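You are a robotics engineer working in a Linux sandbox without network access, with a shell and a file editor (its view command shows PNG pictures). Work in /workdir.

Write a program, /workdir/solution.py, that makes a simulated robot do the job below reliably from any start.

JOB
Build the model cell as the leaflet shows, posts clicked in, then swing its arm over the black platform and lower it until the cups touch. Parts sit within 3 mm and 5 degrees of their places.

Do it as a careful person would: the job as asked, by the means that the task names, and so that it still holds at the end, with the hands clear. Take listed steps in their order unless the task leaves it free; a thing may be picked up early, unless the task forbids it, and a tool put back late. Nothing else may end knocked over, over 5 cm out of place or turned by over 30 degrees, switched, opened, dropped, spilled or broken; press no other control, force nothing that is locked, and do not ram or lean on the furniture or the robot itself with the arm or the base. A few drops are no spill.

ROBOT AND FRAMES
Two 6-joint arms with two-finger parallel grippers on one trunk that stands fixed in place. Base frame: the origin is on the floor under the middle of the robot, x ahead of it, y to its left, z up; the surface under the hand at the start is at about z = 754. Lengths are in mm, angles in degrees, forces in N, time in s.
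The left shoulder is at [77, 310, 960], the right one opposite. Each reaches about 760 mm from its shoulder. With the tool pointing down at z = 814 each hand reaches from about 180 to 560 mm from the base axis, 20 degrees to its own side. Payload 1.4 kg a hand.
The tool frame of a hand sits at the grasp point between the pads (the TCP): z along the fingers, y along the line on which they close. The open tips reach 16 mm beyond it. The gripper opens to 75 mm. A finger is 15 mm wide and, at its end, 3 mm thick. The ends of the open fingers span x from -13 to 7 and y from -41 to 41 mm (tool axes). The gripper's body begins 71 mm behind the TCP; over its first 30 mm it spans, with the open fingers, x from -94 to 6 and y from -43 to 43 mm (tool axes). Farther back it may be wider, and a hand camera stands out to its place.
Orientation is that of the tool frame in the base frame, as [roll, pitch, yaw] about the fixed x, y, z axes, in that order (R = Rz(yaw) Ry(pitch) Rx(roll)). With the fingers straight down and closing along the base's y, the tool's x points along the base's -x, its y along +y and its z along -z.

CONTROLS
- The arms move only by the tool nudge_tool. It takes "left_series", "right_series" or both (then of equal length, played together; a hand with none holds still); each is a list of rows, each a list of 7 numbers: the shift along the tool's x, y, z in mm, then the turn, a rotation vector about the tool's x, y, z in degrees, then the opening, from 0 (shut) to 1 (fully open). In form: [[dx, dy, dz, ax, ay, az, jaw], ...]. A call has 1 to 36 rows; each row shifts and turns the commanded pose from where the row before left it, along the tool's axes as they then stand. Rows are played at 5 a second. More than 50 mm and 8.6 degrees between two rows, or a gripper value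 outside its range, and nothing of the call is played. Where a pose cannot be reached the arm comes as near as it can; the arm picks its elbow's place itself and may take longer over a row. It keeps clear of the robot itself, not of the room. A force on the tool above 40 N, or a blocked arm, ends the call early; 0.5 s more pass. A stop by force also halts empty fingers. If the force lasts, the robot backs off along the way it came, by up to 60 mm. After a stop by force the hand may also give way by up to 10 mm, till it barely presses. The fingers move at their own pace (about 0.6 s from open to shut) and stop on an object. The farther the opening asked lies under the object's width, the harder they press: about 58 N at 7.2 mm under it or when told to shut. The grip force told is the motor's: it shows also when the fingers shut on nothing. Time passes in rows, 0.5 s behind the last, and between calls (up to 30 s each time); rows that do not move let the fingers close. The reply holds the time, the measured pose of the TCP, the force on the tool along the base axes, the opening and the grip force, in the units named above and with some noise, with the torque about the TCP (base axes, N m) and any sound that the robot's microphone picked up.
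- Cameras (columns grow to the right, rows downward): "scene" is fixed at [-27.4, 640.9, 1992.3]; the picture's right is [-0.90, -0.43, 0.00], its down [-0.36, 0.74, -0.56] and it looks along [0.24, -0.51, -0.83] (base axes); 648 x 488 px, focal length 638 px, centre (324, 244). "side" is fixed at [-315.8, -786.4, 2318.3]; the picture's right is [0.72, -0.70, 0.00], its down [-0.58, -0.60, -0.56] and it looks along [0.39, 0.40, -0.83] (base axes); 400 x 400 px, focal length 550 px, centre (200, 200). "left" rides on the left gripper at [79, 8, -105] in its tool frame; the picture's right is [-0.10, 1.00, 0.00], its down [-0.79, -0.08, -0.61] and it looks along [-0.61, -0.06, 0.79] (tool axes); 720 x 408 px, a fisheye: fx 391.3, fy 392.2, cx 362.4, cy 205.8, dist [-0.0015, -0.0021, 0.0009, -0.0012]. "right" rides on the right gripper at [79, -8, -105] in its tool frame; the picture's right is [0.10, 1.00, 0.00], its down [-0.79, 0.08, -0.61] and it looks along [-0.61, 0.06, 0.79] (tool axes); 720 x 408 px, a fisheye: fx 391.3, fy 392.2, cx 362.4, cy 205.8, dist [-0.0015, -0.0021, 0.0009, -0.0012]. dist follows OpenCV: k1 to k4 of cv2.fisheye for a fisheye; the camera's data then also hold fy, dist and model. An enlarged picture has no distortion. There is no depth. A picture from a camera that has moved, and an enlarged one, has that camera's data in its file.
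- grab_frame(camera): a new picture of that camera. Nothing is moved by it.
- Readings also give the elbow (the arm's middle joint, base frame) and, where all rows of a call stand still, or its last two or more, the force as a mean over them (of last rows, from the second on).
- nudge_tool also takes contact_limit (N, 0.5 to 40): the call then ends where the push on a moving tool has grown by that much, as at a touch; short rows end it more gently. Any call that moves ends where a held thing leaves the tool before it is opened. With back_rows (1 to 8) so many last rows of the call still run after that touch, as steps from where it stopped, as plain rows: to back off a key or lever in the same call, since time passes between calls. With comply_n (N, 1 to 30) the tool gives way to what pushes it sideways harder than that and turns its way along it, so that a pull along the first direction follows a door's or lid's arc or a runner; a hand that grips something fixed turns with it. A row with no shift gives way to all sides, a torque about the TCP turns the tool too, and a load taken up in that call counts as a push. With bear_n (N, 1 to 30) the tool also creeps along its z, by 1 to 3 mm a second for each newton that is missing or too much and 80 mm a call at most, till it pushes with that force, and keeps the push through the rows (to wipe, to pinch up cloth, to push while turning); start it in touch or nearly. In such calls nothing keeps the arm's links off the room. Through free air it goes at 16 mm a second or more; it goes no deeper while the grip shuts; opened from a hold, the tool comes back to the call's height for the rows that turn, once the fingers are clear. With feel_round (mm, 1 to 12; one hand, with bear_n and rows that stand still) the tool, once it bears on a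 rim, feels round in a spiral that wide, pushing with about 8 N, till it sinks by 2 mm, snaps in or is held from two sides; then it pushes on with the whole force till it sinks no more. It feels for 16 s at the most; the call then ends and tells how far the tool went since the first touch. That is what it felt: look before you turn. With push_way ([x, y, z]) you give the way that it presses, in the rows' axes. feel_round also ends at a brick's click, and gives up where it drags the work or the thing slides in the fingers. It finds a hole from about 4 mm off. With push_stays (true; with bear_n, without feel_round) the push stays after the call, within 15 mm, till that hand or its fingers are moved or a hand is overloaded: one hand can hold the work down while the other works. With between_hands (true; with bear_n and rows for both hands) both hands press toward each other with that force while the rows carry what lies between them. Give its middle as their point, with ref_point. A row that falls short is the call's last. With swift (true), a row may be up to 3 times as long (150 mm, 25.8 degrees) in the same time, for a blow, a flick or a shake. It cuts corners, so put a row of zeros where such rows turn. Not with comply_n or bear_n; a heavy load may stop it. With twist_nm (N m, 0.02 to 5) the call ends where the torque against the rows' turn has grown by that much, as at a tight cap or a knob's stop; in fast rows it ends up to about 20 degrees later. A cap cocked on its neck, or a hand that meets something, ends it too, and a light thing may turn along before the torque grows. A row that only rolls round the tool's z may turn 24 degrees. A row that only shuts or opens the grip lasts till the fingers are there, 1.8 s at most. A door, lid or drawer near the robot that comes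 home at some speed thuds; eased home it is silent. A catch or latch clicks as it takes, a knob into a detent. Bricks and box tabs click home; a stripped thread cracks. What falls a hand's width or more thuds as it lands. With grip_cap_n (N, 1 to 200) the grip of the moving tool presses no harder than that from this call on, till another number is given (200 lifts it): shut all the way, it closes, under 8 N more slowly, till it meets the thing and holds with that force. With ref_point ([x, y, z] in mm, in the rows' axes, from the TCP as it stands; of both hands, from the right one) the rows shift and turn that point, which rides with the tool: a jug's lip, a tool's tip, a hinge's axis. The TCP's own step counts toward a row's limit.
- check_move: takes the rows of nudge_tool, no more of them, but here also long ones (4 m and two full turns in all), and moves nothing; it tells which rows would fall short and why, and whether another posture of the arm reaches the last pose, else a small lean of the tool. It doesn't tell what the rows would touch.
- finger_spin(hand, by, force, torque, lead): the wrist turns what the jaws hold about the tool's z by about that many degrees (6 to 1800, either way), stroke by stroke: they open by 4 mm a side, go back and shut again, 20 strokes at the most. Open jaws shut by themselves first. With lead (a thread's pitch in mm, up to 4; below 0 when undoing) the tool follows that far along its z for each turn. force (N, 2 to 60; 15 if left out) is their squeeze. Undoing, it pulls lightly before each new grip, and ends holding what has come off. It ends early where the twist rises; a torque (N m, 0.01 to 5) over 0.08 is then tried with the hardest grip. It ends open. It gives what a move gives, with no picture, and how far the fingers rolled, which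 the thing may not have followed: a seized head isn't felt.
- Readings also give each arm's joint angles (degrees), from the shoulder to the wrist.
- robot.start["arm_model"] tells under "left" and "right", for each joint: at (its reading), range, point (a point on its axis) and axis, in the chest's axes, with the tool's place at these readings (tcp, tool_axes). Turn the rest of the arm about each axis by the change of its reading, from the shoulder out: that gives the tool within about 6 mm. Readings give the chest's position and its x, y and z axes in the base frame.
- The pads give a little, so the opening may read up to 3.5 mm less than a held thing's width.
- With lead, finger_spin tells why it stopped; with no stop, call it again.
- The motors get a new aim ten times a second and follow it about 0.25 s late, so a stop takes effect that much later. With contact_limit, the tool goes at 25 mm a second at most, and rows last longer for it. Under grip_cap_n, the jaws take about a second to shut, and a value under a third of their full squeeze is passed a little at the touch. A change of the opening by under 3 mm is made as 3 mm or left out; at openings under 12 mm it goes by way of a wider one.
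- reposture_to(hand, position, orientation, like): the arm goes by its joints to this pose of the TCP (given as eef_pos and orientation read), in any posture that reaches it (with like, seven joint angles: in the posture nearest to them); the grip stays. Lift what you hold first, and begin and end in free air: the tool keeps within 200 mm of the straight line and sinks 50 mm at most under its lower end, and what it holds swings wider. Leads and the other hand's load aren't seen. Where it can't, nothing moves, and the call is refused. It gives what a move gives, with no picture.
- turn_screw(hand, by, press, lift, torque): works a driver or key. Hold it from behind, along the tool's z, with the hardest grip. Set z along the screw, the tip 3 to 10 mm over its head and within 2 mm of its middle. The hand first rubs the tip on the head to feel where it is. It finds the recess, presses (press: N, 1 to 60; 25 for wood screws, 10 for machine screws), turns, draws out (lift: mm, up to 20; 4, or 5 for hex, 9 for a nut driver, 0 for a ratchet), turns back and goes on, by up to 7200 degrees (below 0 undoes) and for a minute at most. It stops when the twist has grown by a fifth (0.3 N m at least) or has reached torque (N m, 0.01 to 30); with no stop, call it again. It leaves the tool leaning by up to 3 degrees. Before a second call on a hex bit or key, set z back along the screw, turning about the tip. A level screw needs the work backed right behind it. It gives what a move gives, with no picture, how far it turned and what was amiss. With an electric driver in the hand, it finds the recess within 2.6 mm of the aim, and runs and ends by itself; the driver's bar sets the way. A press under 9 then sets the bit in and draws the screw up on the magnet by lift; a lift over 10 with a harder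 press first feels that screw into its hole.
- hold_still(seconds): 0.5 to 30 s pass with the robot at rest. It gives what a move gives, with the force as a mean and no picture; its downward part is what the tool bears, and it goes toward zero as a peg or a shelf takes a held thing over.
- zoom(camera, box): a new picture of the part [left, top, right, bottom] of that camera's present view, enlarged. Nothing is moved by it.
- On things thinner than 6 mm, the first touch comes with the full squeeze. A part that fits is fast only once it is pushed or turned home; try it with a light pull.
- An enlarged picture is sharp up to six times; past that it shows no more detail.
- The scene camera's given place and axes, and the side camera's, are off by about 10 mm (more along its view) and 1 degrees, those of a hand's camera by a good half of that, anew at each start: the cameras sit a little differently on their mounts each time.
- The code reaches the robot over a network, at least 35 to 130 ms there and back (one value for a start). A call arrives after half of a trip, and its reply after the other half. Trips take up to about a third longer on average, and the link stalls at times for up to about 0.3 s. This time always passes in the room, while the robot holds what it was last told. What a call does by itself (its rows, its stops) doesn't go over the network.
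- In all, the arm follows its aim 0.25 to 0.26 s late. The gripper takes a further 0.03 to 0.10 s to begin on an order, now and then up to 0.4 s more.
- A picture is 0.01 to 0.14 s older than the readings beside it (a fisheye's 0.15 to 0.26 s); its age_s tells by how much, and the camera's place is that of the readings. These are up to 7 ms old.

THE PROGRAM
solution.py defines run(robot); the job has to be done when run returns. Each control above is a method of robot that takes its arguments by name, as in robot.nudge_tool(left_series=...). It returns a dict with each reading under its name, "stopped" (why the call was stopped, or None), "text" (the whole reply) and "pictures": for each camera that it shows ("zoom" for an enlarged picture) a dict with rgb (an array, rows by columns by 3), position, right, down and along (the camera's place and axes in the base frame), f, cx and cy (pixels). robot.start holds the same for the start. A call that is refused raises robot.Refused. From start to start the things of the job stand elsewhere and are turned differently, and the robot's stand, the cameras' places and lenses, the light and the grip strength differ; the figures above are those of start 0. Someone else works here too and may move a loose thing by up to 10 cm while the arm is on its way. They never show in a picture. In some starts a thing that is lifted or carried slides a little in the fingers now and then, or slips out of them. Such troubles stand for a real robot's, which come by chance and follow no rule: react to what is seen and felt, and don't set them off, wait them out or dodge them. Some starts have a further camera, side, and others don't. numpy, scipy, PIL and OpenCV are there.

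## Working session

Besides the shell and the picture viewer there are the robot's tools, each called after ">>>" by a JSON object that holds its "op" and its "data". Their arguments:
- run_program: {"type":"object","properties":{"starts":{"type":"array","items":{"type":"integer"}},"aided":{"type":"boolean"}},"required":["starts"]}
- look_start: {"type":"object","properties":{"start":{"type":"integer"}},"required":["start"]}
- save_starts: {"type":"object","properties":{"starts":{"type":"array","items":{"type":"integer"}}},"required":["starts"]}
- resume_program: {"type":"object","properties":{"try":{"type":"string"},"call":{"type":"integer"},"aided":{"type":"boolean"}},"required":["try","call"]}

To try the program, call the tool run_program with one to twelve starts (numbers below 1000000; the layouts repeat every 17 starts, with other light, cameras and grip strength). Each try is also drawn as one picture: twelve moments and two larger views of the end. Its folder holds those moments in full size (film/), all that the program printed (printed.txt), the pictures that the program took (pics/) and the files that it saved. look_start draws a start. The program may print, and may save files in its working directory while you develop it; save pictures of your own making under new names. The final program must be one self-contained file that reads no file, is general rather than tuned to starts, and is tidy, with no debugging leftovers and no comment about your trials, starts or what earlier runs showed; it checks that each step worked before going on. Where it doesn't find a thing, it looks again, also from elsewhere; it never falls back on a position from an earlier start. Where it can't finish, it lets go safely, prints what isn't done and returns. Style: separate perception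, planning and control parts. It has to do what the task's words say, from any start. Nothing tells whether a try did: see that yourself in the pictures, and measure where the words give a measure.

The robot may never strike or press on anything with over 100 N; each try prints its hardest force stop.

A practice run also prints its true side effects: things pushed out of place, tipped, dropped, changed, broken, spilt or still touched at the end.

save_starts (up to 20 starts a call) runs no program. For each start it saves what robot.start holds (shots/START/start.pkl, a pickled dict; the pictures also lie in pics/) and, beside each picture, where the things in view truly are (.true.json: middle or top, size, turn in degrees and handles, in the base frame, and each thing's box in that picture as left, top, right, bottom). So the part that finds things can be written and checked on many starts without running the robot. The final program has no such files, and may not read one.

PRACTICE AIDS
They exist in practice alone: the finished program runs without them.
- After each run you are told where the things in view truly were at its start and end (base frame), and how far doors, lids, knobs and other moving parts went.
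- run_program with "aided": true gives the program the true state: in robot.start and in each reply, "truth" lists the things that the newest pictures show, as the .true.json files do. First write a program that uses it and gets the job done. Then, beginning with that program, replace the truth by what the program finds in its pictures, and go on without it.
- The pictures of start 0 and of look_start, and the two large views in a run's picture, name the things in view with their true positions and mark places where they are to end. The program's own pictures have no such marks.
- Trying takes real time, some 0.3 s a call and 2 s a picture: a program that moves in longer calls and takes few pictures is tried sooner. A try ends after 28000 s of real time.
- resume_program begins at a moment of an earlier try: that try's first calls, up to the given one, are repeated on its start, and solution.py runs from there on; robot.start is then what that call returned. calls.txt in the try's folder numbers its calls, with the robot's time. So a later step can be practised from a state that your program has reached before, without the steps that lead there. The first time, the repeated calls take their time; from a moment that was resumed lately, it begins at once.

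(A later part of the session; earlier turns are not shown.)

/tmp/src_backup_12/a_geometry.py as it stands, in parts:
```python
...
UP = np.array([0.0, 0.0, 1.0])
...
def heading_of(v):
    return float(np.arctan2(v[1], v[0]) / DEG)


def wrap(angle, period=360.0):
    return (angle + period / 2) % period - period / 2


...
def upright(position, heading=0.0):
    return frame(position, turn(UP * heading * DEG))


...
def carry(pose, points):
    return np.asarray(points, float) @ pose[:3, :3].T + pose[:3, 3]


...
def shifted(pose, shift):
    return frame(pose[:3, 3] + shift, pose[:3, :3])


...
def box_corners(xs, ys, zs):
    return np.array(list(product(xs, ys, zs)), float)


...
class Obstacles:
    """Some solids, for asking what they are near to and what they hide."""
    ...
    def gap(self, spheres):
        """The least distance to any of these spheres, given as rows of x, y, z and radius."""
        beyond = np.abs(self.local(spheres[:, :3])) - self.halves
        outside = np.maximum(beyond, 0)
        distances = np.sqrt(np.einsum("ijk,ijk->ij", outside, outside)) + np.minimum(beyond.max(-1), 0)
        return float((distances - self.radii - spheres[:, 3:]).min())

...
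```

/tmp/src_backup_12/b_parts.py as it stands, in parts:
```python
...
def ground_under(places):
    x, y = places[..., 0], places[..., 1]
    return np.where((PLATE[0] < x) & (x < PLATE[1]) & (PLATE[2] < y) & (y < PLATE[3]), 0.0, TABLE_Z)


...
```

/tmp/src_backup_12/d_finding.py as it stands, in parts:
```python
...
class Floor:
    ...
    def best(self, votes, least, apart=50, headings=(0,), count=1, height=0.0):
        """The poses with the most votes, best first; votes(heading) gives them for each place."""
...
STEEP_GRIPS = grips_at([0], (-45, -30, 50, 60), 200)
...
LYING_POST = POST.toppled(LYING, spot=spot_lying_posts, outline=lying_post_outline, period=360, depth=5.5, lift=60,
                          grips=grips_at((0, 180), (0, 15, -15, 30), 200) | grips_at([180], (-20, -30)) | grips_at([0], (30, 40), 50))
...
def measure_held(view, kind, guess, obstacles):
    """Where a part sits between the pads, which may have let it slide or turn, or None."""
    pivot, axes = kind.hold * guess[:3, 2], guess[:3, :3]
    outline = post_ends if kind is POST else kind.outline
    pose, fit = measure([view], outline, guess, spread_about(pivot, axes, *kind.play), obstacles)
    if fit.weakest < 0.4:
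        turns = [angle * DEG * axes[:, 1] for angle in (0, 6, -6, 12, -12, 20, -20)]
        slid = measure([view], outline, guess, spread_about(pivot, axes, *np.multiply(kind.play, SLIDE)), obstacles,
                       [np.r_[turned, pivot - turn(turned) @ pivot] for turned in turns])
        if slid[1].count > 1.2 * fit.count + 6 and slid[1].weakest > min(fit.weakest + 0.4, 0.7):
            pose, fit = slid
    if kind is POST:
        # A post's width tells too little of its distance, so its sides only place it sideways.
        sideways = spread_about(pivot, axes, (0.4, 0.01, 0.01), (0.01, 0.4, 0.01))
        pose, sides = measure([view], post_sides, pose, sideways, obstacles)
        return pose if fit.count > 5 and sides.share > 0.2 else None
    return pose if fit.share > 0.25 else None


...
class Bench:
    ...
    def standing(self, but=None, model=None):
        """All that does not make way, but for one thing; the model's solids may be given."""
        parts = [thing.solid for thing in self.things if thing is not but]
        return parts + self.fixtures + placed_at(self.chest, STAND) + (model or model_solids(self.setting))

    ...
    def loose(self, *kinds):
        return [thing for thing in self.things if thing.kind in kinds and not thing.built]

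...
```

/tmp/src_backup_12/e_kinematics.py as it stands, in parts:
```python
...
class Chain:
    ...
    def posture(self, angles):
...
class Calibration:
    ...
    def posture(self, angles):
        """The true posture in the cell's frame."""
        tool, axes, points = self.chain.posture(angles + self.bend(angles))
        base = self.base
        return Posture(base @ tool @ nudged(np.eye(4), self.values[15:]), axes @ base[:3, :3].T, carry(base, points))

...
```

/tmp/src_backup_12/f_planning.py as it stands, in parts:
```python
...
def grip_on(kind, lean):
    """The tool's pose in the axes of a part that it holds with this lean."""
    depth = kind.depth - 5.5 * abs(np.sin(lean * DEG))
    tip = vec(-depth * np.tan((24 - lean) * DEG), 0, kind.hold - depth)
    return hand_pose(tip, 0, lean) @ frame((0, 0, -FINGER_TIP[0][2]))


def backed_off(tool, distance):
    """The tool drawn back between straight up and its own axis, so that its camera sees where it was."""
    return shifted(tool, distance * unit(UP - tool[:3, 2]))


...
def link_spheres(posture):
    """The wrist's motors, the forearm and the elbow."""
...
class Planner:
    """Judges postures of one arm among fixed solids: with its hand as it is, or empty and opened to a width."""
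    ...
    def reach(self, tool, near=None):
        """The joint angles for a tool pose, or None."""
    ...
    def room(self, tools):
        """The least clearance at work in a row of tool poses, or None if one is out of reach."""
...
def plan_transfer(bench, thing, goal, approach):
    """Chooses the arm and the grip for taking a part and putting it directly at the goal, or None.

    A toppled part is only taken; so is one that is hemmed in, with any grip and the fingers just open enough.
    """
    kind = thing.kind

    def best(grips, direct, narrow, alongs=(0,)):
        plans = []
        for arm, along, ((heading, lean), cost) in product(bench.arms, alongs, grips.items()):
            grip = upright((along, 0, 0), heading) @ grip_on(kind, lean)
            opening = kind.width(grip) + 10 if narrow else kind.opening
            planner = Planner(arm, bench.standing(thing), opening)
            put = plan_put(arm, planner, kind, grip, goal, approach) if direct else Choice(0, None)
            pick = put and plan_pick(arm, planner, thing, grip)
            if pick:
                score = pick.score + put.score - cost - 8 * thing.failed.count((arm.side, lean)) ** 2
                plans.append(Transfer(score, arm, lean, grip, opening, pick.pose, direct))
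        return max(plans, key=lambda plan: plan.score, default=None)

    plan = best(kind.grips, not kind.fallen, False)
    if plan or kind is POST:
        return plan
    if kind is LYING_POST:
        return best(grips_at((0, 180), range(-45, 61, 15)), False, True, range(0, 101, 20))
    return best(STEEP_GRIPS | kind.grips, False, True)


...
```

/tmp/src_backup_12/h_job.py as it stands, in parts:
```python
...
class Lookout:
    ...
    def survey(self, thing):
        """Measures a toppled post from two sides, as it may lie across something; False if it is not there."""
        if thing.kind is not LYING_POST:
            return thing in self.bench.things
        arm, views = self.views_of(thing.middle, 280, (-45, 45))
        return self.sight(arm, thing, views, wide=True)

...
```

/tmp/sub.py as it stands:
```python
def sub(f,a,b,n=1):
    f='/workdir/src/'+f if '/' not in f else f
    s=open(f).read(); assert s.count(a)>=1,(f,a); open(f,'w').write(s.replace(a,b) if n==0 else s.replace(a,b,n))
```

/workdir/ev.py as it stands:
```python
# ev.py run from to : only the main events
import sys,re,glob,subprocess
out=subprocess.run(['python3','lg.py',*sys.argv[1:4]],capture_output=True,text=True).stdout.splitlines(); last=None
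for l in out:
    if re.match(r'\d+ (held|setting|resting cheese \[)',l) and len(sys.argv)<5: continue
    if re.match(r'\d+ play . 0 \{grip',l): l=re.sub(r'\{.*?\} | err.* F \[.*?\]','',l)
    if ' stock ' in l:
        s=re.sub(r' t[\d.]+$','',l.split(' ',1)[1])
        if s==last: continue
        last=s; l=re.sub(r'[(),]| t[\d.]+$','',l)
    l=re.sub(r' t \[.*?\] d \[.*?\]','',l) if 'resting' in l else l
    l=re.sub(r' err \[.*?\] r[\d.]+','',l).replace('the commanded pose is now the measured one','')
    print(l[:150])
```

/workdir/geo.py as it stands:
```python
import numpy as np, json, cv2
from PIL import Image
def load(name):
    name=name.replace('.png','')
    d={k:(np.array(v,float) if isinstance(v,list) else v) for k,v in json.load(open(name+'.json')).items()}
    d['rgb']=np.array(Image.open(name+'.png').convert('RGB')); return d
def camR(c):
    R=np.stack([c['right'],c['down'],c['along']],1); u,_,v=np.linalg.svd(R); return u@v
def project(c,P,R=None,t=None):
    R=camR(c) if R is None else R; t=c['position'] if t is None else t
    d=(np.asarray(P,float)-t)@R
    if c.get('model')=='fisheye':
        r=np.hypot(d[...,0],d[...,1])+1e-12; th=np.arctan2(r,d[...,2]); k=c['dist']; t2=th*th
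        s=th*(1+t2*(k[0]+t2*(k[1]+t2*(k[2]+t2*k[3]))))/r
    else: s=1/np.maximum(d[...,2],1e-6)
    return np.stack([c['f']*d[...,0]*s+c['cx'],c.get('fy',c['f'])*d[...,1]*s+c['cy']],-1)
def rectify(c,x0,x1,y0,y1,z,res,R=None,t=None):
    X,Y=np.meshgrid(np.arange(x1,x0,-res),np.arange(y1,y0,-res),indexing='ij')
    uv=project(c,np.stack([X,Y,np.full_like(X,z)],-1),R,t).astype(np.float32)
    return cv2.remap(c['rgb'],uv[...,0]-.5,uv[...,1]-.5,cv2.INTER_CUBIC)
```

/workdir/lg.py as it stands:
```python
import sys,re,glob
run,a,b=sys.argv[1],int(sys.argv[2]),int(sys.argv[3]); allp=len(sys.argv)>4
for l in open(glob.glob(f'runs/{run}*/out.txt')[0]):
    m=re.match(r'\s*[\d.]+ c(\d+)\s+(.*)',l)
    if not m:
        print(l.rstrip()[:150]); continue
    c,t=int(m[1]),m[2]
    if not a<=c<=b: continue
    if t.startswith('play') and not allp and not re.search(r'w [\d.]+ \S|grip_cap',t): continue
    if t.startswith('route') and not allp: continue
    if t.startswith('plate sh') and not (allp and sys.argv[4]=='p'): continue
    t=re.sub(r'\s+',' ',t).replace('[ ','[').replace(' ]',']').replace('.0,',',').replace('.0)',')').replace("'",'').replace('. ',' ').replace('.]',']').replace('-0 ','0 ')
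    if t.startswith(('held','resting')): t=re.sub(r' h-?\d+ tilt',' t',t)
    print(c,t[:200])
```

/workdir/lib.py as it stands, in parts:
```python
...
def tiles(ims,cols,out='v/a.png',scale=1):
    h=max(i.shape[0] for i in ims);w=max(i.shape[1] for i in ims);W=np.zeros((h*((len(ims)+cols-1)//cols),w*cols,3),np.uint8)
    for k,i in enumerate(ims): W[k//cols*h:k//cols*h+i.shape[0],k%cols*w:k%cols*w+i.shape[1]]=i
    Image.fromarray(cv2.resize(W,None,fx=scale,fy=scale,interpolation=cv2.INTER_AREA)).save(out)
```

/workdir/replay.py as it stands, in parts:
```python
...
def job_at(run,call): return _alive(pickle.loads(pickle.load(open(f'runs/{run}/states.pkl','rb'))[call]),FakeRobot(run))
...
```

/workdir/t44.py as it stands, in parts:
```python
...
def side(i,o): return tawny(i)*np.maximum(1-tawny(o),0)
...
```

```bash
cd /workdir
for s in 93 94 95 97; do echo "== $s"; c=$(grep -m1 -E "PRACTICE DROP|held thing left" runs/045_start$s/out.txt | awk '{print $2}' | tr -d c); python3 lg.py 045_start$s $((c-2)) $c a | grep -E "play|route" | cut -c1-170 | head -4; done; echo == 91; python3 ev.py 045_start91 240 256 | grep -v "plate None" | cut -c1-170 | head -12; echo == 96;  python3 ev.py 045_start96 158 190 | grep -v "plate None" | cut -c1-170 | head -12
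```

```text
== 93
66 route 3 clear 32..24 q [32 22 117 11 98 18] t0.1
68 play l 13 p[-81.8 122.2 75] h-15 l30 err [0 0 0] r0.0 F [0 0 1] w 0.0 stopped: PRACTICE DROP
68 route 2 clear 28..98 q [25 19 94 62 87 -30] t0.1
== 94
75 route 3 clear 34..25 q [44 40 78 56 97 42] t1.1
77 play l 18 p[-82.5 121 101.6] h0 l10 err [0 0 0] r0.0 F [1 -1 0] w 0.0 stopped: PRACTICE DROP
77 route 2 clear 26..83 q [-44 0 108 62 88 -11] t0.0
== 95
49 route 3 clear 24..25 q [49 59 54 77 96 -43] t1.0
51 play r 9 p[-75.7 114.3 70.5] h90 l-10 err [0 0 0] r0.0 F [-1 -1 -1] w 0.0 heard: thud stopped: PRACTICE DROP
51 route 2 clear 24..69 q [46 25 85 68 92 31] t0.2
== 97
78 route 6 clear 48..25 q [45 23 104 42 90 3] t2.0
80 play l 26 p[13.8 208.1 170] h-22 l22 err [0 0 0] r0.0 F [1 1 0] w 0.0 stopped: PRACTICE DROP
80 route 2 clear 55..79 q [21 14 99 61 87 -32] t0.0
== 91
242 play r 29 p[-97.8 -183.1 49.5] h103 l0 F [0 1 1] w 0.0 stopped: PRACTICE DROP
242 TROUBLE Halted the right arm did not get through its move
246 stock [pl -97 -197]
248 plan platform [-97 -197 -5] None t0.5
249 stock []
251 stock [pl -97 -197]
251 plan platform [-97 -197 -5] None t0.5
253 stock []
255 stock [pl -97 -197]
255 plan platform [-97 -197 -5] None t0.5
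== 96
160 play l 26 p[-61.8 73.5 229] h64 l10 F [1 0 1] w 0.0 stopped: PRACTICE DROP
160 TROUBLE Halted the left arm did not get through its move
164 stock [pl -110 -290 ly 128 81]
175 resting lying_post [122.1 80 -5.5] 0.93/111 0.90/91 0.59/79 TRUE [72 86 -50] 133.0
175 stock [pl -110 -290 ly 122 80]
175 plan lying_post [122 80 -5] None t1.1
178 stock [pl -110 -290]
184 stock [pl -110 -290 ly 132 81]
188 resting lying_post [121.7 81 -5.6] 0.92/123 0.90/97 0.60/83 TRUE [72 86 -50] 133.0
188 stock [pl -110 -290 ly 122 81]
188 plan lying_post [122 81 -6] None t1.0
```

```bash
cd /workdir && cat > t63.py <<'EOF'
from replay import *
job=job_at('045_start96',175); bench=job.bench
post=(bench.loose(LYING_POST) or [t for t in bench.mistaken if t.kind is LYING_POST])[0]
print(post.pose.round(2)[:3], [f.pose[:3,3].round() for f in bench.fixtures])
names=['thing']*(len(bench.things)-(post in bench.things))+['fix']*len(bench.fixtures)+['stand']*2+['model']*10
for arm in bench.arms:
  for along in range(0,101,20):
    o=[]
    for heading,lean in product((0,180),range(-30,46,15)):
        tool=post.pose@upright((along,0,0),heading)@grip_on(LYING_POST,lean)
        if abs(wrap(heading_of(np.cross(tool[:3,1],UP))-heading_of(post.place-arm.foot)))>118: continue
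        pl=Planner(arm,bench.standing(post),22); a=pl.reach(tool)
        if a is None: o.append(f'{lean}:unreach'); continue
        P=pl.calibration.posture(a); h=np.c_[carry(P.tool,pl.spheres[:,:3]),pl.spheres[:,3]]
        g=[Obstacles([s]).gap(np.vstack([h,link_spheres(P)])) for s in bench.standing(post)]
        rm=pl.room([backed_off(tool,80),backed_off(tool,40),tool,shifted(tool,60*UP)])
        o.append('%d:%s%.0f/g%.0f/%s'%(lean,names[np.argmin(g)][:2],min(g),pl.ground.gap(h),rm and round(rm)))
    print(arm.side[0],along,*o)
EOF
python3 t63.py; python3 ev.py 045_start98 108 300 | grep -v "plate None" | cut -c1-150 | grep -vE "stock" | head -48
```

```text
[[ -0.96  -0.13   0.23 122.14]
 [  0.13  -0.99  -0.04  79.95]
 [  0.24  -0.     0.97  -5.47]] [array([210., -72., 109.]), array([ 42., 346., -20.]), array([ 42., 246., -20.]), array([ 42., 298., -20.])]
l 0 -30:unreach -15:unreach 0:unreach 15:unreach 30:unreach 45:th-0/g4/-8
l 20 -30:unreach -15:unreach 0:unreach 15:unreach 30:unreach 45:th-13/g9/-13
l 40 -30:unreach -15:unreach 0:unreach 15:unreach 30:unreach 45:th-33/g10/-33
l 60 -30:unreach -15:unreach 0:unreach 15:unreach 30:th-11/g5/None 45:th-37/g4/-37
l 80 -30:unreach -15:unreach 0:unreach 15:unreach 30:th-4/g9/-4 45:th-30/g9/-30
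l 100 -30:unreach -15:unreach 0:unreach 15:unreach 30:mo-1/g14/-1 45:th-11/g14/-11
r 0 -30:unreach -15:unreach 0:unreach 15:unreach 30:unreach 45:unreach
r 20 -30:unreach -15:unreach 0:unreach 15:unreach 30:unreach 45:unreach
r 40 -30:unreach -15:unreach 0:unreach 15:unreach 30:unreach 45:unreach
r 60 -30:unreach -15:unreach 0:unreach 15:unreach 30:unreach 45:unreach
r 80 -30:unreach -15:unreach 0:unreach 15:unreach 30:unreach 45:unreach
r 100 -30:unreach -15:unreach 0:unreach 15:unreach 30:unreach 45:unreach
108 play l 0 p[44.4 253.5 111.1] h-75 l10 w 11.0
111 play l 13 p[28.2 223.7 153.1] h-98 l10 F [-1 1 -1] w 0.0 stopped: PRACTICE DROP
111 TROUBLE Halted the left arm did not get through its move
123 plan post [46 297 0] (291, left, 0, -105, 32) t1.8
125 resting post [45.2 294.8 0.7] *0.99/108 0.99/108 0.63/43 TRUE [45 295 0] -90.0
127 resting post [45.3 295.1 1.4] *0.99/107 TRUE [45 295 0] -90.0
130 play l 0 p[47 300.8 110.6] h-105 l0 w 11.0
148 play l 2 p[-38.3 123.1 107.9] h-165 l0 F [-1 1 20] w 11.0 heard: snap
152 plan post [42 345 0] (320, left, 10, -15, 32) t1.9
154 resting post [44.6 342.9 0.3] *1.00/109 1.00/109 0.45/44 TRUE [45 343 0] -90.0
156 resting post [44.5 343.1 0.9] *1.00/109 TRUE [45 343 0] -90.0
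159 play l 0 p[39.5 344.2 112.1] h-15 l10 w 11.0
176 play l 2 p[-93.6 154.2 111.3] h-60 l10 F [-2 1 13] w 11.0 heard: snap
185 resting lying_post [24.6 117.3 5.9] 0.94/334 0.93/333 0.90/337 TRUE [-42 120 1] -151.0
185 plan lying_post [25 117 6] (-146, left, 30, 81, 32) t0.1
188 resting lying_post [24.5 116.4 5.9] 0.99/79 0.95/75 TRUE [-42 120 1] -151.0
190 resting lying_post [24 114.4 5.9] 0.97/99 0.94/96 TRUE [-42 120 1] -151.0
193 play l 0 p[25.8 120.7 16.8] h-99 l30 w 10.4
204 resting lying_post [-54.1 291.4 -8.1] 0.90/337 0.90/337 0.89/331 TRUE [-79 336 -62] -150.0
204 plan lying_post [-54 291 -8] (108, right, 30, 120, 32) t0.2
207 resting lying_post [-53.2 292.1 -8.1] 0.89/167 0.89/167 0.89/167 TRUE [-79 336 -62] -150.0
209 resting lying_post [-54.2 292.4 -8.1] 0.91/170 0.91/170 TRUE [-79 336 -62] -150.0
213 play r 0 p[-48.5 288 2.4] h120 l31 w 10.4
218 play r 0 p[-92.5 337.5 110.7] h-55 l-63 w 11.0
222 play r 0 p[-35.5 257.2 93.3] h-55 l-36 w 10.4
237 TROUBLE Trouble the post is not in the hand
238 TROUBLE Trouble the post cannot be put down as it is held
238 TROUBLE Trouble the post cannot be put down as it is held
238 TROUBLE Trouble the post cannot be put down as it is held
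239 play r 40 {contact_limit: 6} p[-87.2 96.9 128.9] h45 l-4 F [0 1 -0] w 10.4 stopped in row 8 (right hand): the force on the tool changed by as much
253 resting lying_post [-143 -14.8 5.9] 0.91/326 0.90/325 0.90/324 TRUE [-115 28 -48] -33.0
253 plan lying_post [-143 -15 6] (-59, right, 0, 57, 32) t0.1
255 resting lying_post [-143.3 -14.8 5.9] 0.94/177 0.94/176 0.94/175 TRUE [-115 28 -48] -33.0
257 resting lying_post [-143.6 -14.7 5.9] 0.94/176 0.94/176 TRUE [-115 28 -48] -33.0
263 play r 0 p[-147.6 -11.9 16.2] h57 l1 w 11.0
277 resting lying_post [49 -249 -8.1] 0.91/318 0.91/318 0.90/314 TRUE [93 -274 -62] -120.0
277 plan lying_post [49 -249 -8] (113, right, 30, -30, 32) t0.1
279 resting lying_post [49.4 -249.5 -8.1] 0.93/174 0.93/174 0.91/170 TRUE [93 -274 -62] -120.0
281 resting lying_post [52.1 -251.5 -8.1] 0.90/168 0.89/167 TRUE [93 -274 -62] -120.0
287 play r 0 p[45.5 -248.9 3.3] h-30 l30 w 10.6
291 play r 0 p[36.8 -261.3 104.4] h-138 l-63 w 11.3
295 play r 0 p[-38.1 -327.2 87.7] h-138 l-35 w 10.6
```

```bash
cd /workdir && python3 lg.py 045_start98 218 238 a | grep -v " plate " | cut -c1-175; ls runs/045_start98 | grep -E 'fit_2(2|3)' | tr '\n' ' '
```

```text
218 play r 0 {grip_cap_n: 10} p[-92.5 337.5 110.7] h-55 l-63 err [1.1 2.1 3.9] r0.4 F [0 0 0] w 11.0
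219 play r 25 p[-37.9 263.7 98.5] h-55 l-36 err [0.4 5.8 11.3] r2.8 F [1 0 1] w 11.2
220 play r 3 p[-35.3 257.3 93.8] h-55 l-36 err [3.4 5.1 17.5] r2.9 F [-1 -2 4] w 11.2
221 play r 3 p[-35 257.5 93.4] h-55 l-36 err [6.8 4.6 23.4] r3.2 F [4 -1 5] w 11.2
222 play r 0 {grip_cap_n: 200} p[-35.5 257.2 93.3] h-55 l-36 err [6.3 4.3 23.3] r3.2 F [2 -2 6] w 10.4
223 play r 7 p[-37 257.4 128.9] h-55 l-36 err [-1.5 0.2 -4.3] r0.6 F [1 -1 -1] w 10.4
224 held post [-75.6 312.1 24.3] t [17 -24.6] d [-7.5 -4.9 0.1 4.9 -8.2 -14.7] 1.00/34 *0.99/74 0.44/15 TRUE [-59 288 22] 47.0
224 route 4 clear 29..14 q [44 23 93 65 92 -6] t0.9
225 play r 22 p[-99 81.4 157.7] h45 l-4 err [-1.5 2 3.1] r0.2 F [-3 -1 -0] w 10.4
226 held post [-101 80.8 33.5] t [0 -0.2] d [0 0 0 0 0.1 0] 1.00/34 *0.65/49 TRUE [-102 79 39] 149.0
227 play r 3 p[-95.8 83.6 147.3] h45 l-4 err [0.6 3.2 3] r0.4 F [-1 0 -0] w 10.4
228 play r 3 p[-96.4 79.9 143.1] h45 l-4 err [0.6 2.6 1.7] r0.2 F [1 0 0] w 10.4
229 play r 3 p[-95.3 83.2 128.2] h45 l-4 err [0.8 2.1 3.2] r0.6 F [-1 1 0] w 10.4
230 held post [-96.9 83.1 4] t [0.1 -0.8] d [0.1 0.2 0 -0.3 0.2 0] 1.00/34 *0.71/50 TRUE [-98 81 10] 149.0
231 play r 4 p[-94.5 84.7 138.9] h45 l-3 err [0.5 1.1 -1.4] r0.1 F [0 0 -1] w 10.4
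231 route 2 clear 8..14 q [44 25 92 65 92 -5] t0.0
232 play r 2 p[-95.1 82.9 148.4] h45 l-5 err [0.4 0.8 -0.1] r0.2 F [-1 -1 -1] w 10.4
233 held post [-97.9 79.2 30.6] t [0 -0.4] d [0.1 0.1 0 0 0 0.7] 1.00/34 *0.65/42 TRUE [-98 79 29] 148.0
234 play r 4 p[-90.7 92.3 136.3] h45 l-5 err [-0.5 -0.7 1.6] r0.2 F [-1 -2 -0] w 10.4
235 held post [-93.8 87.9 19] t [0 -0.1] d [-0.1 0 0 0.1 -0.2 0] 1.00/15 *0.35/26 TRUE [-94 88 18] 148.0
236 play r 12 p[-87.4 96.8 127.6] h45 l-4 err [1.7 1.9 7.1] r0.7 F [0 0 3] w 10.4
237 held post False t [-0.4 -0.2] d [0 0.1 0 -0.4 0.2 0] 1.00/15 0.16/11 TRUE [-91 93 9] 149.0
237 TROUBLE Trouble the post is not in the hand
238 play r 5 p[-86.5 98 150.9] h45 l-5 err [0.8 1 -2.1] r0.5 F [0 0 -1] w 10.4
238 TROUBLE Trouble the post cannot be put down as it is held
238 TROUBLE Trouble the post cannot be put down as it is held
238 TROUBLE Trouble the post cannot be put down as it is held
fit_224.jpg fit_226.jpg fit_230.jpg fit_233.jpg fit_235.jpg fit_237.jpg 
```

```bash
cd /workdir && python3 - <<'EOF'
from lib import *
ims=[cv2.imread(f'runs/045_start98/fit_{c}.jpg')[:620,380:1080,::-1] for c in (233,235,237)]
tiles(ims,3,scale=0.75)
EOF
```

```text
(no output)
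```

View /workdir/v/a.png

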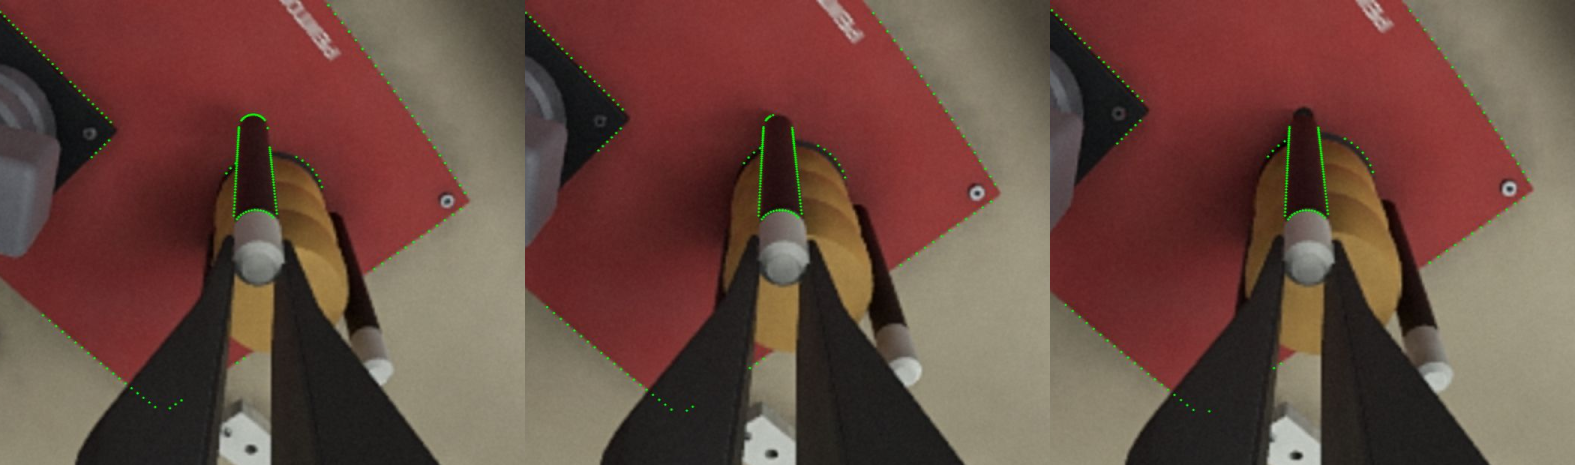

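```bash
cd /workdir && python3 - <<'EOF'
from sub import sub
sub('d_finding.py', "        return pose if fit.count > 5 and sides.share > 0.2 else None\n", "        return pose if fit.count > 5 and (sides.share > 0.2 or fit.share > 0.8) else None\n")
sub('h_job.py', '''        """Measures a toppled post from two sides, as it may lie across something; False if it is not there."""
        if thing.kind is not LYING_POST:
''', '''        """Measures from two sides a toppled post, or a part on the plate's edge, as it may be tilted; False if it is not there."""
        if thing.kind is not LYING_POST and not np.ptp(ground_under(carry(thing.pose, thing.kind.corners))):
''')
sub('f_planning.py', """    def best(grips, direct, narrow, alongs=(0,)):
        plans = []
        for arm, along, ((heading, lean), cost) in product(bench.arms, alongs, grips.items()):
            grip = upright((along, 0, 0), heading) @ grip_on(kind, lean)
""", """    def best(grips, direct, narrow, shifts=(0 * UP,)):
        plans = []
        for arm, shift, ((heading, lean), cost) in product(bench.arms, shifts, grips.items()):
            grip = upright(shift, heading) @ grip_on(kind, lean)
""")
sub('f_planning.py', """False, True, range(0, 101, 20))
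    return best(STEEP_GRIPS | kind.grips, False, True)
""", """False, True, box_corners(range(0, 101, 20), [0], [0]))
    return best(STEEP_GRIPS | kind.grips, False, True) or best(kind.grips, False, False, [10.5 * UP])
""")
sub('f_planning.py', """    A toppled part is only taken; so is one that is hemmed in, with any grip and the fingers just open enough.
""", """    A toppled part is only taken; so is one that is hemmed in, with any grip and the fingers just open enough,
    or else by its top, with one finger over the plate's edge.
""")
EOF
./exp.sh e12.py 045_start91 242; sed -n 242,246p runs/045_start91/calls.txt; grep -c "PRACTICE DROP" runs/045_start91/out.txt; python3 lg.py 045_start91 170 175 a | grep -v " plate " | cut -c1-170
```

```text
  2502  14835 158600 solution.py
242 449.3 s nudge_tool
243 454.0 s nudge_tool
244 454.1 s grab_frame
245 457.2 s nudge_tool
246 457.3 s grab_frame
1
170 play l 6 p[-104.4 76.5 126.4] h75 l2 err [-1.6 -0.5 -4.3] r0.4 F [0 0 0] w 10.8
170 route 2 clear 7..13 q [36 21 99 59 90 114] t0.0
171 play l 2 p[-101.9 73 136] h75 l1 err [-1.3 0.3 -3.2] r0.4 F [0 0 -1] w 10.8
172 held post [-100.4 80.2 26.8] t [-0.1 -0.7] d [0.1 -0.1 0 0 0.2 0.1] 0.97/33 *0.41/28 TRUE [-100 80 26] -15.0
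173 play l 4 p[-95.5 80.4 127.7] h75 l1 err [-0.8 -2.4 1.6] r0.7 F [0 0 -0] w 10.8
174 held post False t [-0.7 -0.4] d [0.2 0 0 0.1 0.3 0] 0.94/17 0.19/14 TRUE [-94 86 18] -15.0
174 TROUBLE Trouble the post is not in the hand
175 play l 4 p[-97.3 80.1 150.2] h75 l1 err [-1.7 -0.7 -2.7] r0.5 F [0 0 -0] w 10.8
175 route 4 clear 4..21 q [-2 47 58 74 90 1] t1.0
```

>>> {"op": "resume_program", "data": {"try": "045_start91", "call": 243, "aided": true}}

```text
start 91: the program ran to its end; ended at 457 s after 1 calls; force stops 0; side effects: none; picture: runs/046_start91/film.png
truly, at the start (base frame, mm): model platform middle [307.0, -293.0, 749.0], turned -131.0 degrees; model cheese middle [560.0, 156.0, 755.0], turned -73.0 degrees; model cheese middle [377.0, 304.0, 755.0], turned -95.0 degrees; model cheese middle [372.0, 198.0, 755.0], turned -131.0 degrees; magazine post middle [490.0, 318.0, 808.0], turned -90.0 degrees; magazine post middle [490.0, 270.0, 808.0], turned -90.0 degrees; magazine post middle [490.0, 222.0, 808.0], turned -90.0 degrees; model arm middle [458.0, -46.0, 907.0], turned to 35.0 degrees (shut -6.0, open 40.0); model arm turret middle [446.0, -15.0, 803.0], turned to 70.0 degrees (shut -25.0, open 85.0)
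truly, at the end (base frame, mm): model platform middle [348.0, -218.0, 763.0], turned 0.0 degrees; model cheese middle [369.0, 95.0, 799.0], turned -73.0 degrees; model cheese middle [369.0, 95.0, 829.0], turned -170.0 degrees; model cheese middle [370.0, 95.0, 769.0], turned -11.0 degrees; magazine post middle [353.0, 66.0, 809.0], turned -30.0 degrees; magazine post middle [353.0, 124.0, 809.0], turned -89.0 degrees; magazine post middle [403.0, 95.0, 809.0], turned -134.0 degrees; model arm middle [458.0, -46.0, 907.0], turned to 35.0 degrees (shut -6.0, open 40.0); model arm turret middle [446.0, -15.0, 803.0], turned to 70.0 degrees (shut -25.0, open 85.0)
truly, parts that move: model arm turns from -6 (shut) to 40 (open) degrees: 35 at the start, 35 to 35 on the way, 35 at the end; model arm turret turns from -25 (shut) to 85 (open) degrees: 70 at the start, 70 to 70 on the way, 70 at the end
c243 the right arm did not get through its move
CRASH Halted('the right arm did not get through its move')
```

```bash
cd /workdir && cat runs/046_start91/out.txt | cut -c1-260 | head; sed -n 238,243p runs/045_start91/calls.txt; python3 lg.py 045_start91 238 243 a | cut -c1-170
```

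```text
 597.6 c242   route 2 clear 34..90 q [ 24.  -5. 120.  58.  92.  38.] t0.0
 600.6 c243    play r 19  p[-160.6 -121.4  258.2] h-85 l4 err [0. 0. 0.] r0.0 F [-1. -1. -1.] w 0.0 right hand out of reach, approached as far as the arm can: row 12 (row 12: joint 6 at its end (1 is at the shoulder); short by 3.0
 600.6 c243 TROUBLE Halted the right arm did not get through its move
 600.6 c243 CRASH Halted('the right arm did not get through its move') rned, distance, lean) for turned in turns) if view]
                              ^^^^^^^^^^^^^^^^^^^^^^^^^^^^^^^^^^^^^^^^^^^^^^^^^^^^^^^^^^^^^^^^^^^^^^
  File "solution.py", line 1882, in <genexpr>
    views = [view for view in (self.look_at(arm, point, turned, distance, lean) for turned in turns) if view]
                               ~~~~~~~~~~~~^^^^^^^^^^^^^^^^^^^^^^^^^^^^^^^^^^^^
  File "solution.py", line 1838, in look_at
    self.travel(arm, tool)
238 440.6 s nudge_tool
239 442.9 s nudge_tool
240 443.0 s grab_frame
241 448.1 s nudge_tool
242 449.3 s nudge_tool
243 454.0 s nudge_tool
238 play r 0 {grip_cap_n: 200} p[-142.2 -266.7 3.7] h-41 l0 err [0.8 0 0.6] r0.1 F [0 0 -0] w 53.3
239 play r 6 p[-144.4 -266.5 52.5] h-41 l0 err [-2.3 0.2 -1.3] r0.4 F [0 1 -1] w 53.3
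240 held platform [-140.1 -270.2 43.4] t [0.4 -0] d [0 -0.1 0 0.3 -0.1 0.8] *1.00/159 TRUE [-140 -270 44] -131.0
240 route 2 clear 46..26 q [36 21 122 33 89 -104] t0.1
242 play r 29 p[-97.8 -183.1 49.5] h103 l0 err [0 0 0] r0.0 F [0 1 1] w 0.0 stopped: PRACTICE DROP
242 TROUBLE Halted the right arm did not get through its move
242 route 2 clear 34..90 q [24 -5 120 58 92 38] t0.0
243 play r 19 p[-176.5 -165.9 171.6] h-11 l5 err [0.1 1.3 -1.8] r0.3 F [0 0 0] w 0.0
```

>>> {"op": "resume_program", "data": {"try": "045_start91", "call": 242, "aided": true}}

```text
start 91: the program ran to its end; ended at 657 s after 99 calls; force stops 0; side effects: none; picture: runs/047_start91/film.png
truly, at the start (base frame, mm): model platform middle [307.0, -293.0, 749.0], turned -131.0 degrees; model cheese middle [560.0, 156.0, 755.0], turned -73.0 degrees; model cheese middle [377.0, 304.0, 755.0], turned -95.0 degrees; model cheese middle [372.0, 198.0, 755.0], turned -131.0 degrees; magazine post middle [490.0, 318.0, 808.0], turned -90.0 degrees; magazine post middle [490.0, 270.0, 808.0], turned -90.0 degrees; magazine post middle [490.0, 222.0, 808.0], turned -90.0 degrees; model arm middle [458.0, -46.0, 907.0], turned to 35.0 degrees (shut -6.0, open 40.0); model arm turret middle [446.0, -15.0, 803.0], turned to 70.0 degrees (shut -25.0, open 85.0)
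truly, at the end (base frame, mm): model platform middle [353.0, -144.0, 763.0], turned 52.0 degrees; model cheese middle [369.0, 95.0, 799.0], turned -73.0 degrees; model cheese middle [369.0, 95.0, 829.0], turned -170.0 degrees; model cheese middle [370.0, 95.0, 769.0], turned -11.0 degrees; magazine post middle [353.0, 66.0, 809.0], turned -30.0 degrees; magazine post middle [353.0, 124.0, 809.0], turned -89.0 degrees; magazine post middle [403.0, 95.0, 809.0], turned -134.0 degrees; model arm middle [399.0, -83.0, 884.0], turned to -0.1 degrees (shut -6.0, open 40.0)
truly, parts that move: model arm turns from -6 (shut) to 40 (open) degrees: 35 at the start, -0.1 to 35.1 on the way, -0.1 at the end; model arm turret turns from -25 (shut) to 85 (open) degrees: 70 at the start, -0.6 to 70.8 on the way, -0.3 at the end
```

```bash
cd /workdir && cat build.sh && ls && ls src
```

```text
#!/bin/bash
# build.sh [final]
cd /workdir
if [ "$1" = final ]; then cat src/[a-y]_*.py > solution.py; else cat src/[a-z]_*.py > solution.py; fi
python3 -m py_compile solution.py && wc -l solution.py
__pycache__
body.py
build.sh
calib0.py
calib1.py
calib2.py
crop.py
dev.py
e1.py
e10.py
e11.py
e12.py
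e2.py
e3.py
e4.py
e5.py
e6.py
e7.py
e8.py
e9.py
ev.py
exp.sh
fixedcams.pkl
geo.py
hops.py
ideal.py
lg.py
lib.py
mkset.py
mont.py
pics
poses.pkl
reg.py
replay.py
runs
set.pkl
shots
solution.py
src
start0
sub.py
t1.py
t10.py
t11.py
t12.py
t2.py
t20.py
t21.py
t22.py
t3.py
t30.py
t31.py
t32.py
t33.py
t4.py
t40.py
t41.py
t42.py
t43.py
t44.py
t45.py
t5.py
t50.py
t51.py
t52.py
t53.py
t54.py
t55.py
t56.py
t57.py
t58.py
t59.py
t6.py
t60.py
t61.py
t62.py
t63.py
t7.py
t8.py
t9.py
tr.py
v
a_geometry.py
b_parts.py
c_vision.py
d_finding.py
e_kinematics.py
f_planning.py
g_control.py
h_job.py
i_handling.py
j_job.py
z_dev.py
```

```bash
cd /workdir && ./build.sh final && cp solution.py /tmp/final_048.py && cp -r src /tmp/src_backup_13 && python3 -m pyflakes solution.py 2>&1 | head; awk 'length>120' solution.py | wc -l; grep -n -i -E "start [0-9]|run [0-9]|trial|debug|truth|open\(|pickle" solution.py | head -20; diff /tmp/final_043.py solution.py
```

```text
2366 solution.py
python3.13: No module named pyflakes
47
1050c1050
<         return pose if fit.count > 5 and sides.share > 0.2 else None
---
>         return pose if fit.count > 5 and (sides.share > 0.2 or fit.share > 0.8) else None
1309a1310
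>         self.own = slice(len(self.spheres))
1326c1327
<         """The least gap between the arm and anything else; at work, fingertips and load may come near the ground."""
---
>         """The least gap between the arm and anything else; at work, fingertips and load may come down to the ground."""
1329a1331
>         grazing = working and self.ground.gap(hand[self.own]) > -2.5
1331c1333
<                    self.ground.gap(hand[self.spheres[:, 2] < -30] if working else hand))
---
>                    self.ground.gap(hand[self.spheres[:, 2] < -30] if grazing else hand))
1448c1450,1451
<     A toppled part is only taken; so is one that is hemmed in, with any grip and the fingers just open enough.
---
>     A toppled part is only taken; so is one that is hemmed in, with any grip and the fingers just open enough,
>     or else by its top, with one finger over the plate's edge.
1452c1455
<     def best(grips, direct, narrow, alongs=(0,)):
---
>     def best(grips, direct, narrow, shifts=(0 * UP,)):
1454,1455c1457,1458
<         for arm, along, ((heading, lean), cost) in product(bench.arms, alongs, grips.items()):
<             grip = upright((along, 0, 0), heading) @ grip_on(kind, lean)
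---
>         for arm, shift, ((heading, lean), cost) in product(bench.arms, shifts, grips.items()):
>             grip = upright(shift, heading) @ grip_on(kind, lean)
1469,1470c1472,1473
<         return best(grips_at((0, 180), range(-45, 61, 15)), False, True, range(0, 101, 20))
<     return best(STEEP_GRIPS | kind.grips, False, True)
---
>         return best(grips_at((0, 180), range(-45, 61, 15)), False, True, box_corners(range(0, 101, 20), [0], [0]))
>     return best(STEEP_GRIPS | kind.grips, False, True) or best(kind.grips, False, False, [10.5 * UP])
1915,1916c1918,1919
<         """Measures a toppled post from two sides, as it may lie across something; False if it is not there."""
<         if thing.kind is not LYING_POST:
---
>         """Measures from two sides a toppled post, or a part on the plate's edge, as it may be tilted; False if it is not there."""
>         if thing.kind is not LYING_POST and not np.ptp(ground_under(carry(thing.pose, thing.kind.corners))):
1952a1956,1957
> LANDING_PUSH = 18.0  # more than the friction in the model's joints and in the robot's
> 
2176,2180c2181,2185
<         free = norm(arm.force)
<         for _ in range(4):
<             before = arm.tool
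<             arm.move(shifted(arm.aimed, -4 * UP), step=2)
<             if before[2, 3] - arm.tool[2, 3] < 1 or norm(arm.force) > free + 7:
---
>         heights = [np.inf, arm.tool[2, 3]]
>         for _ in range(7):
>             arm.move(shifted(arm.aimed, -3 * UP), step=1.5)
>             heights.append(arm.tool[2, 3])
>             if heights[-3] - heights[-1] < 0.8 or norm(arm.force) > LANDING_PUSH:
```

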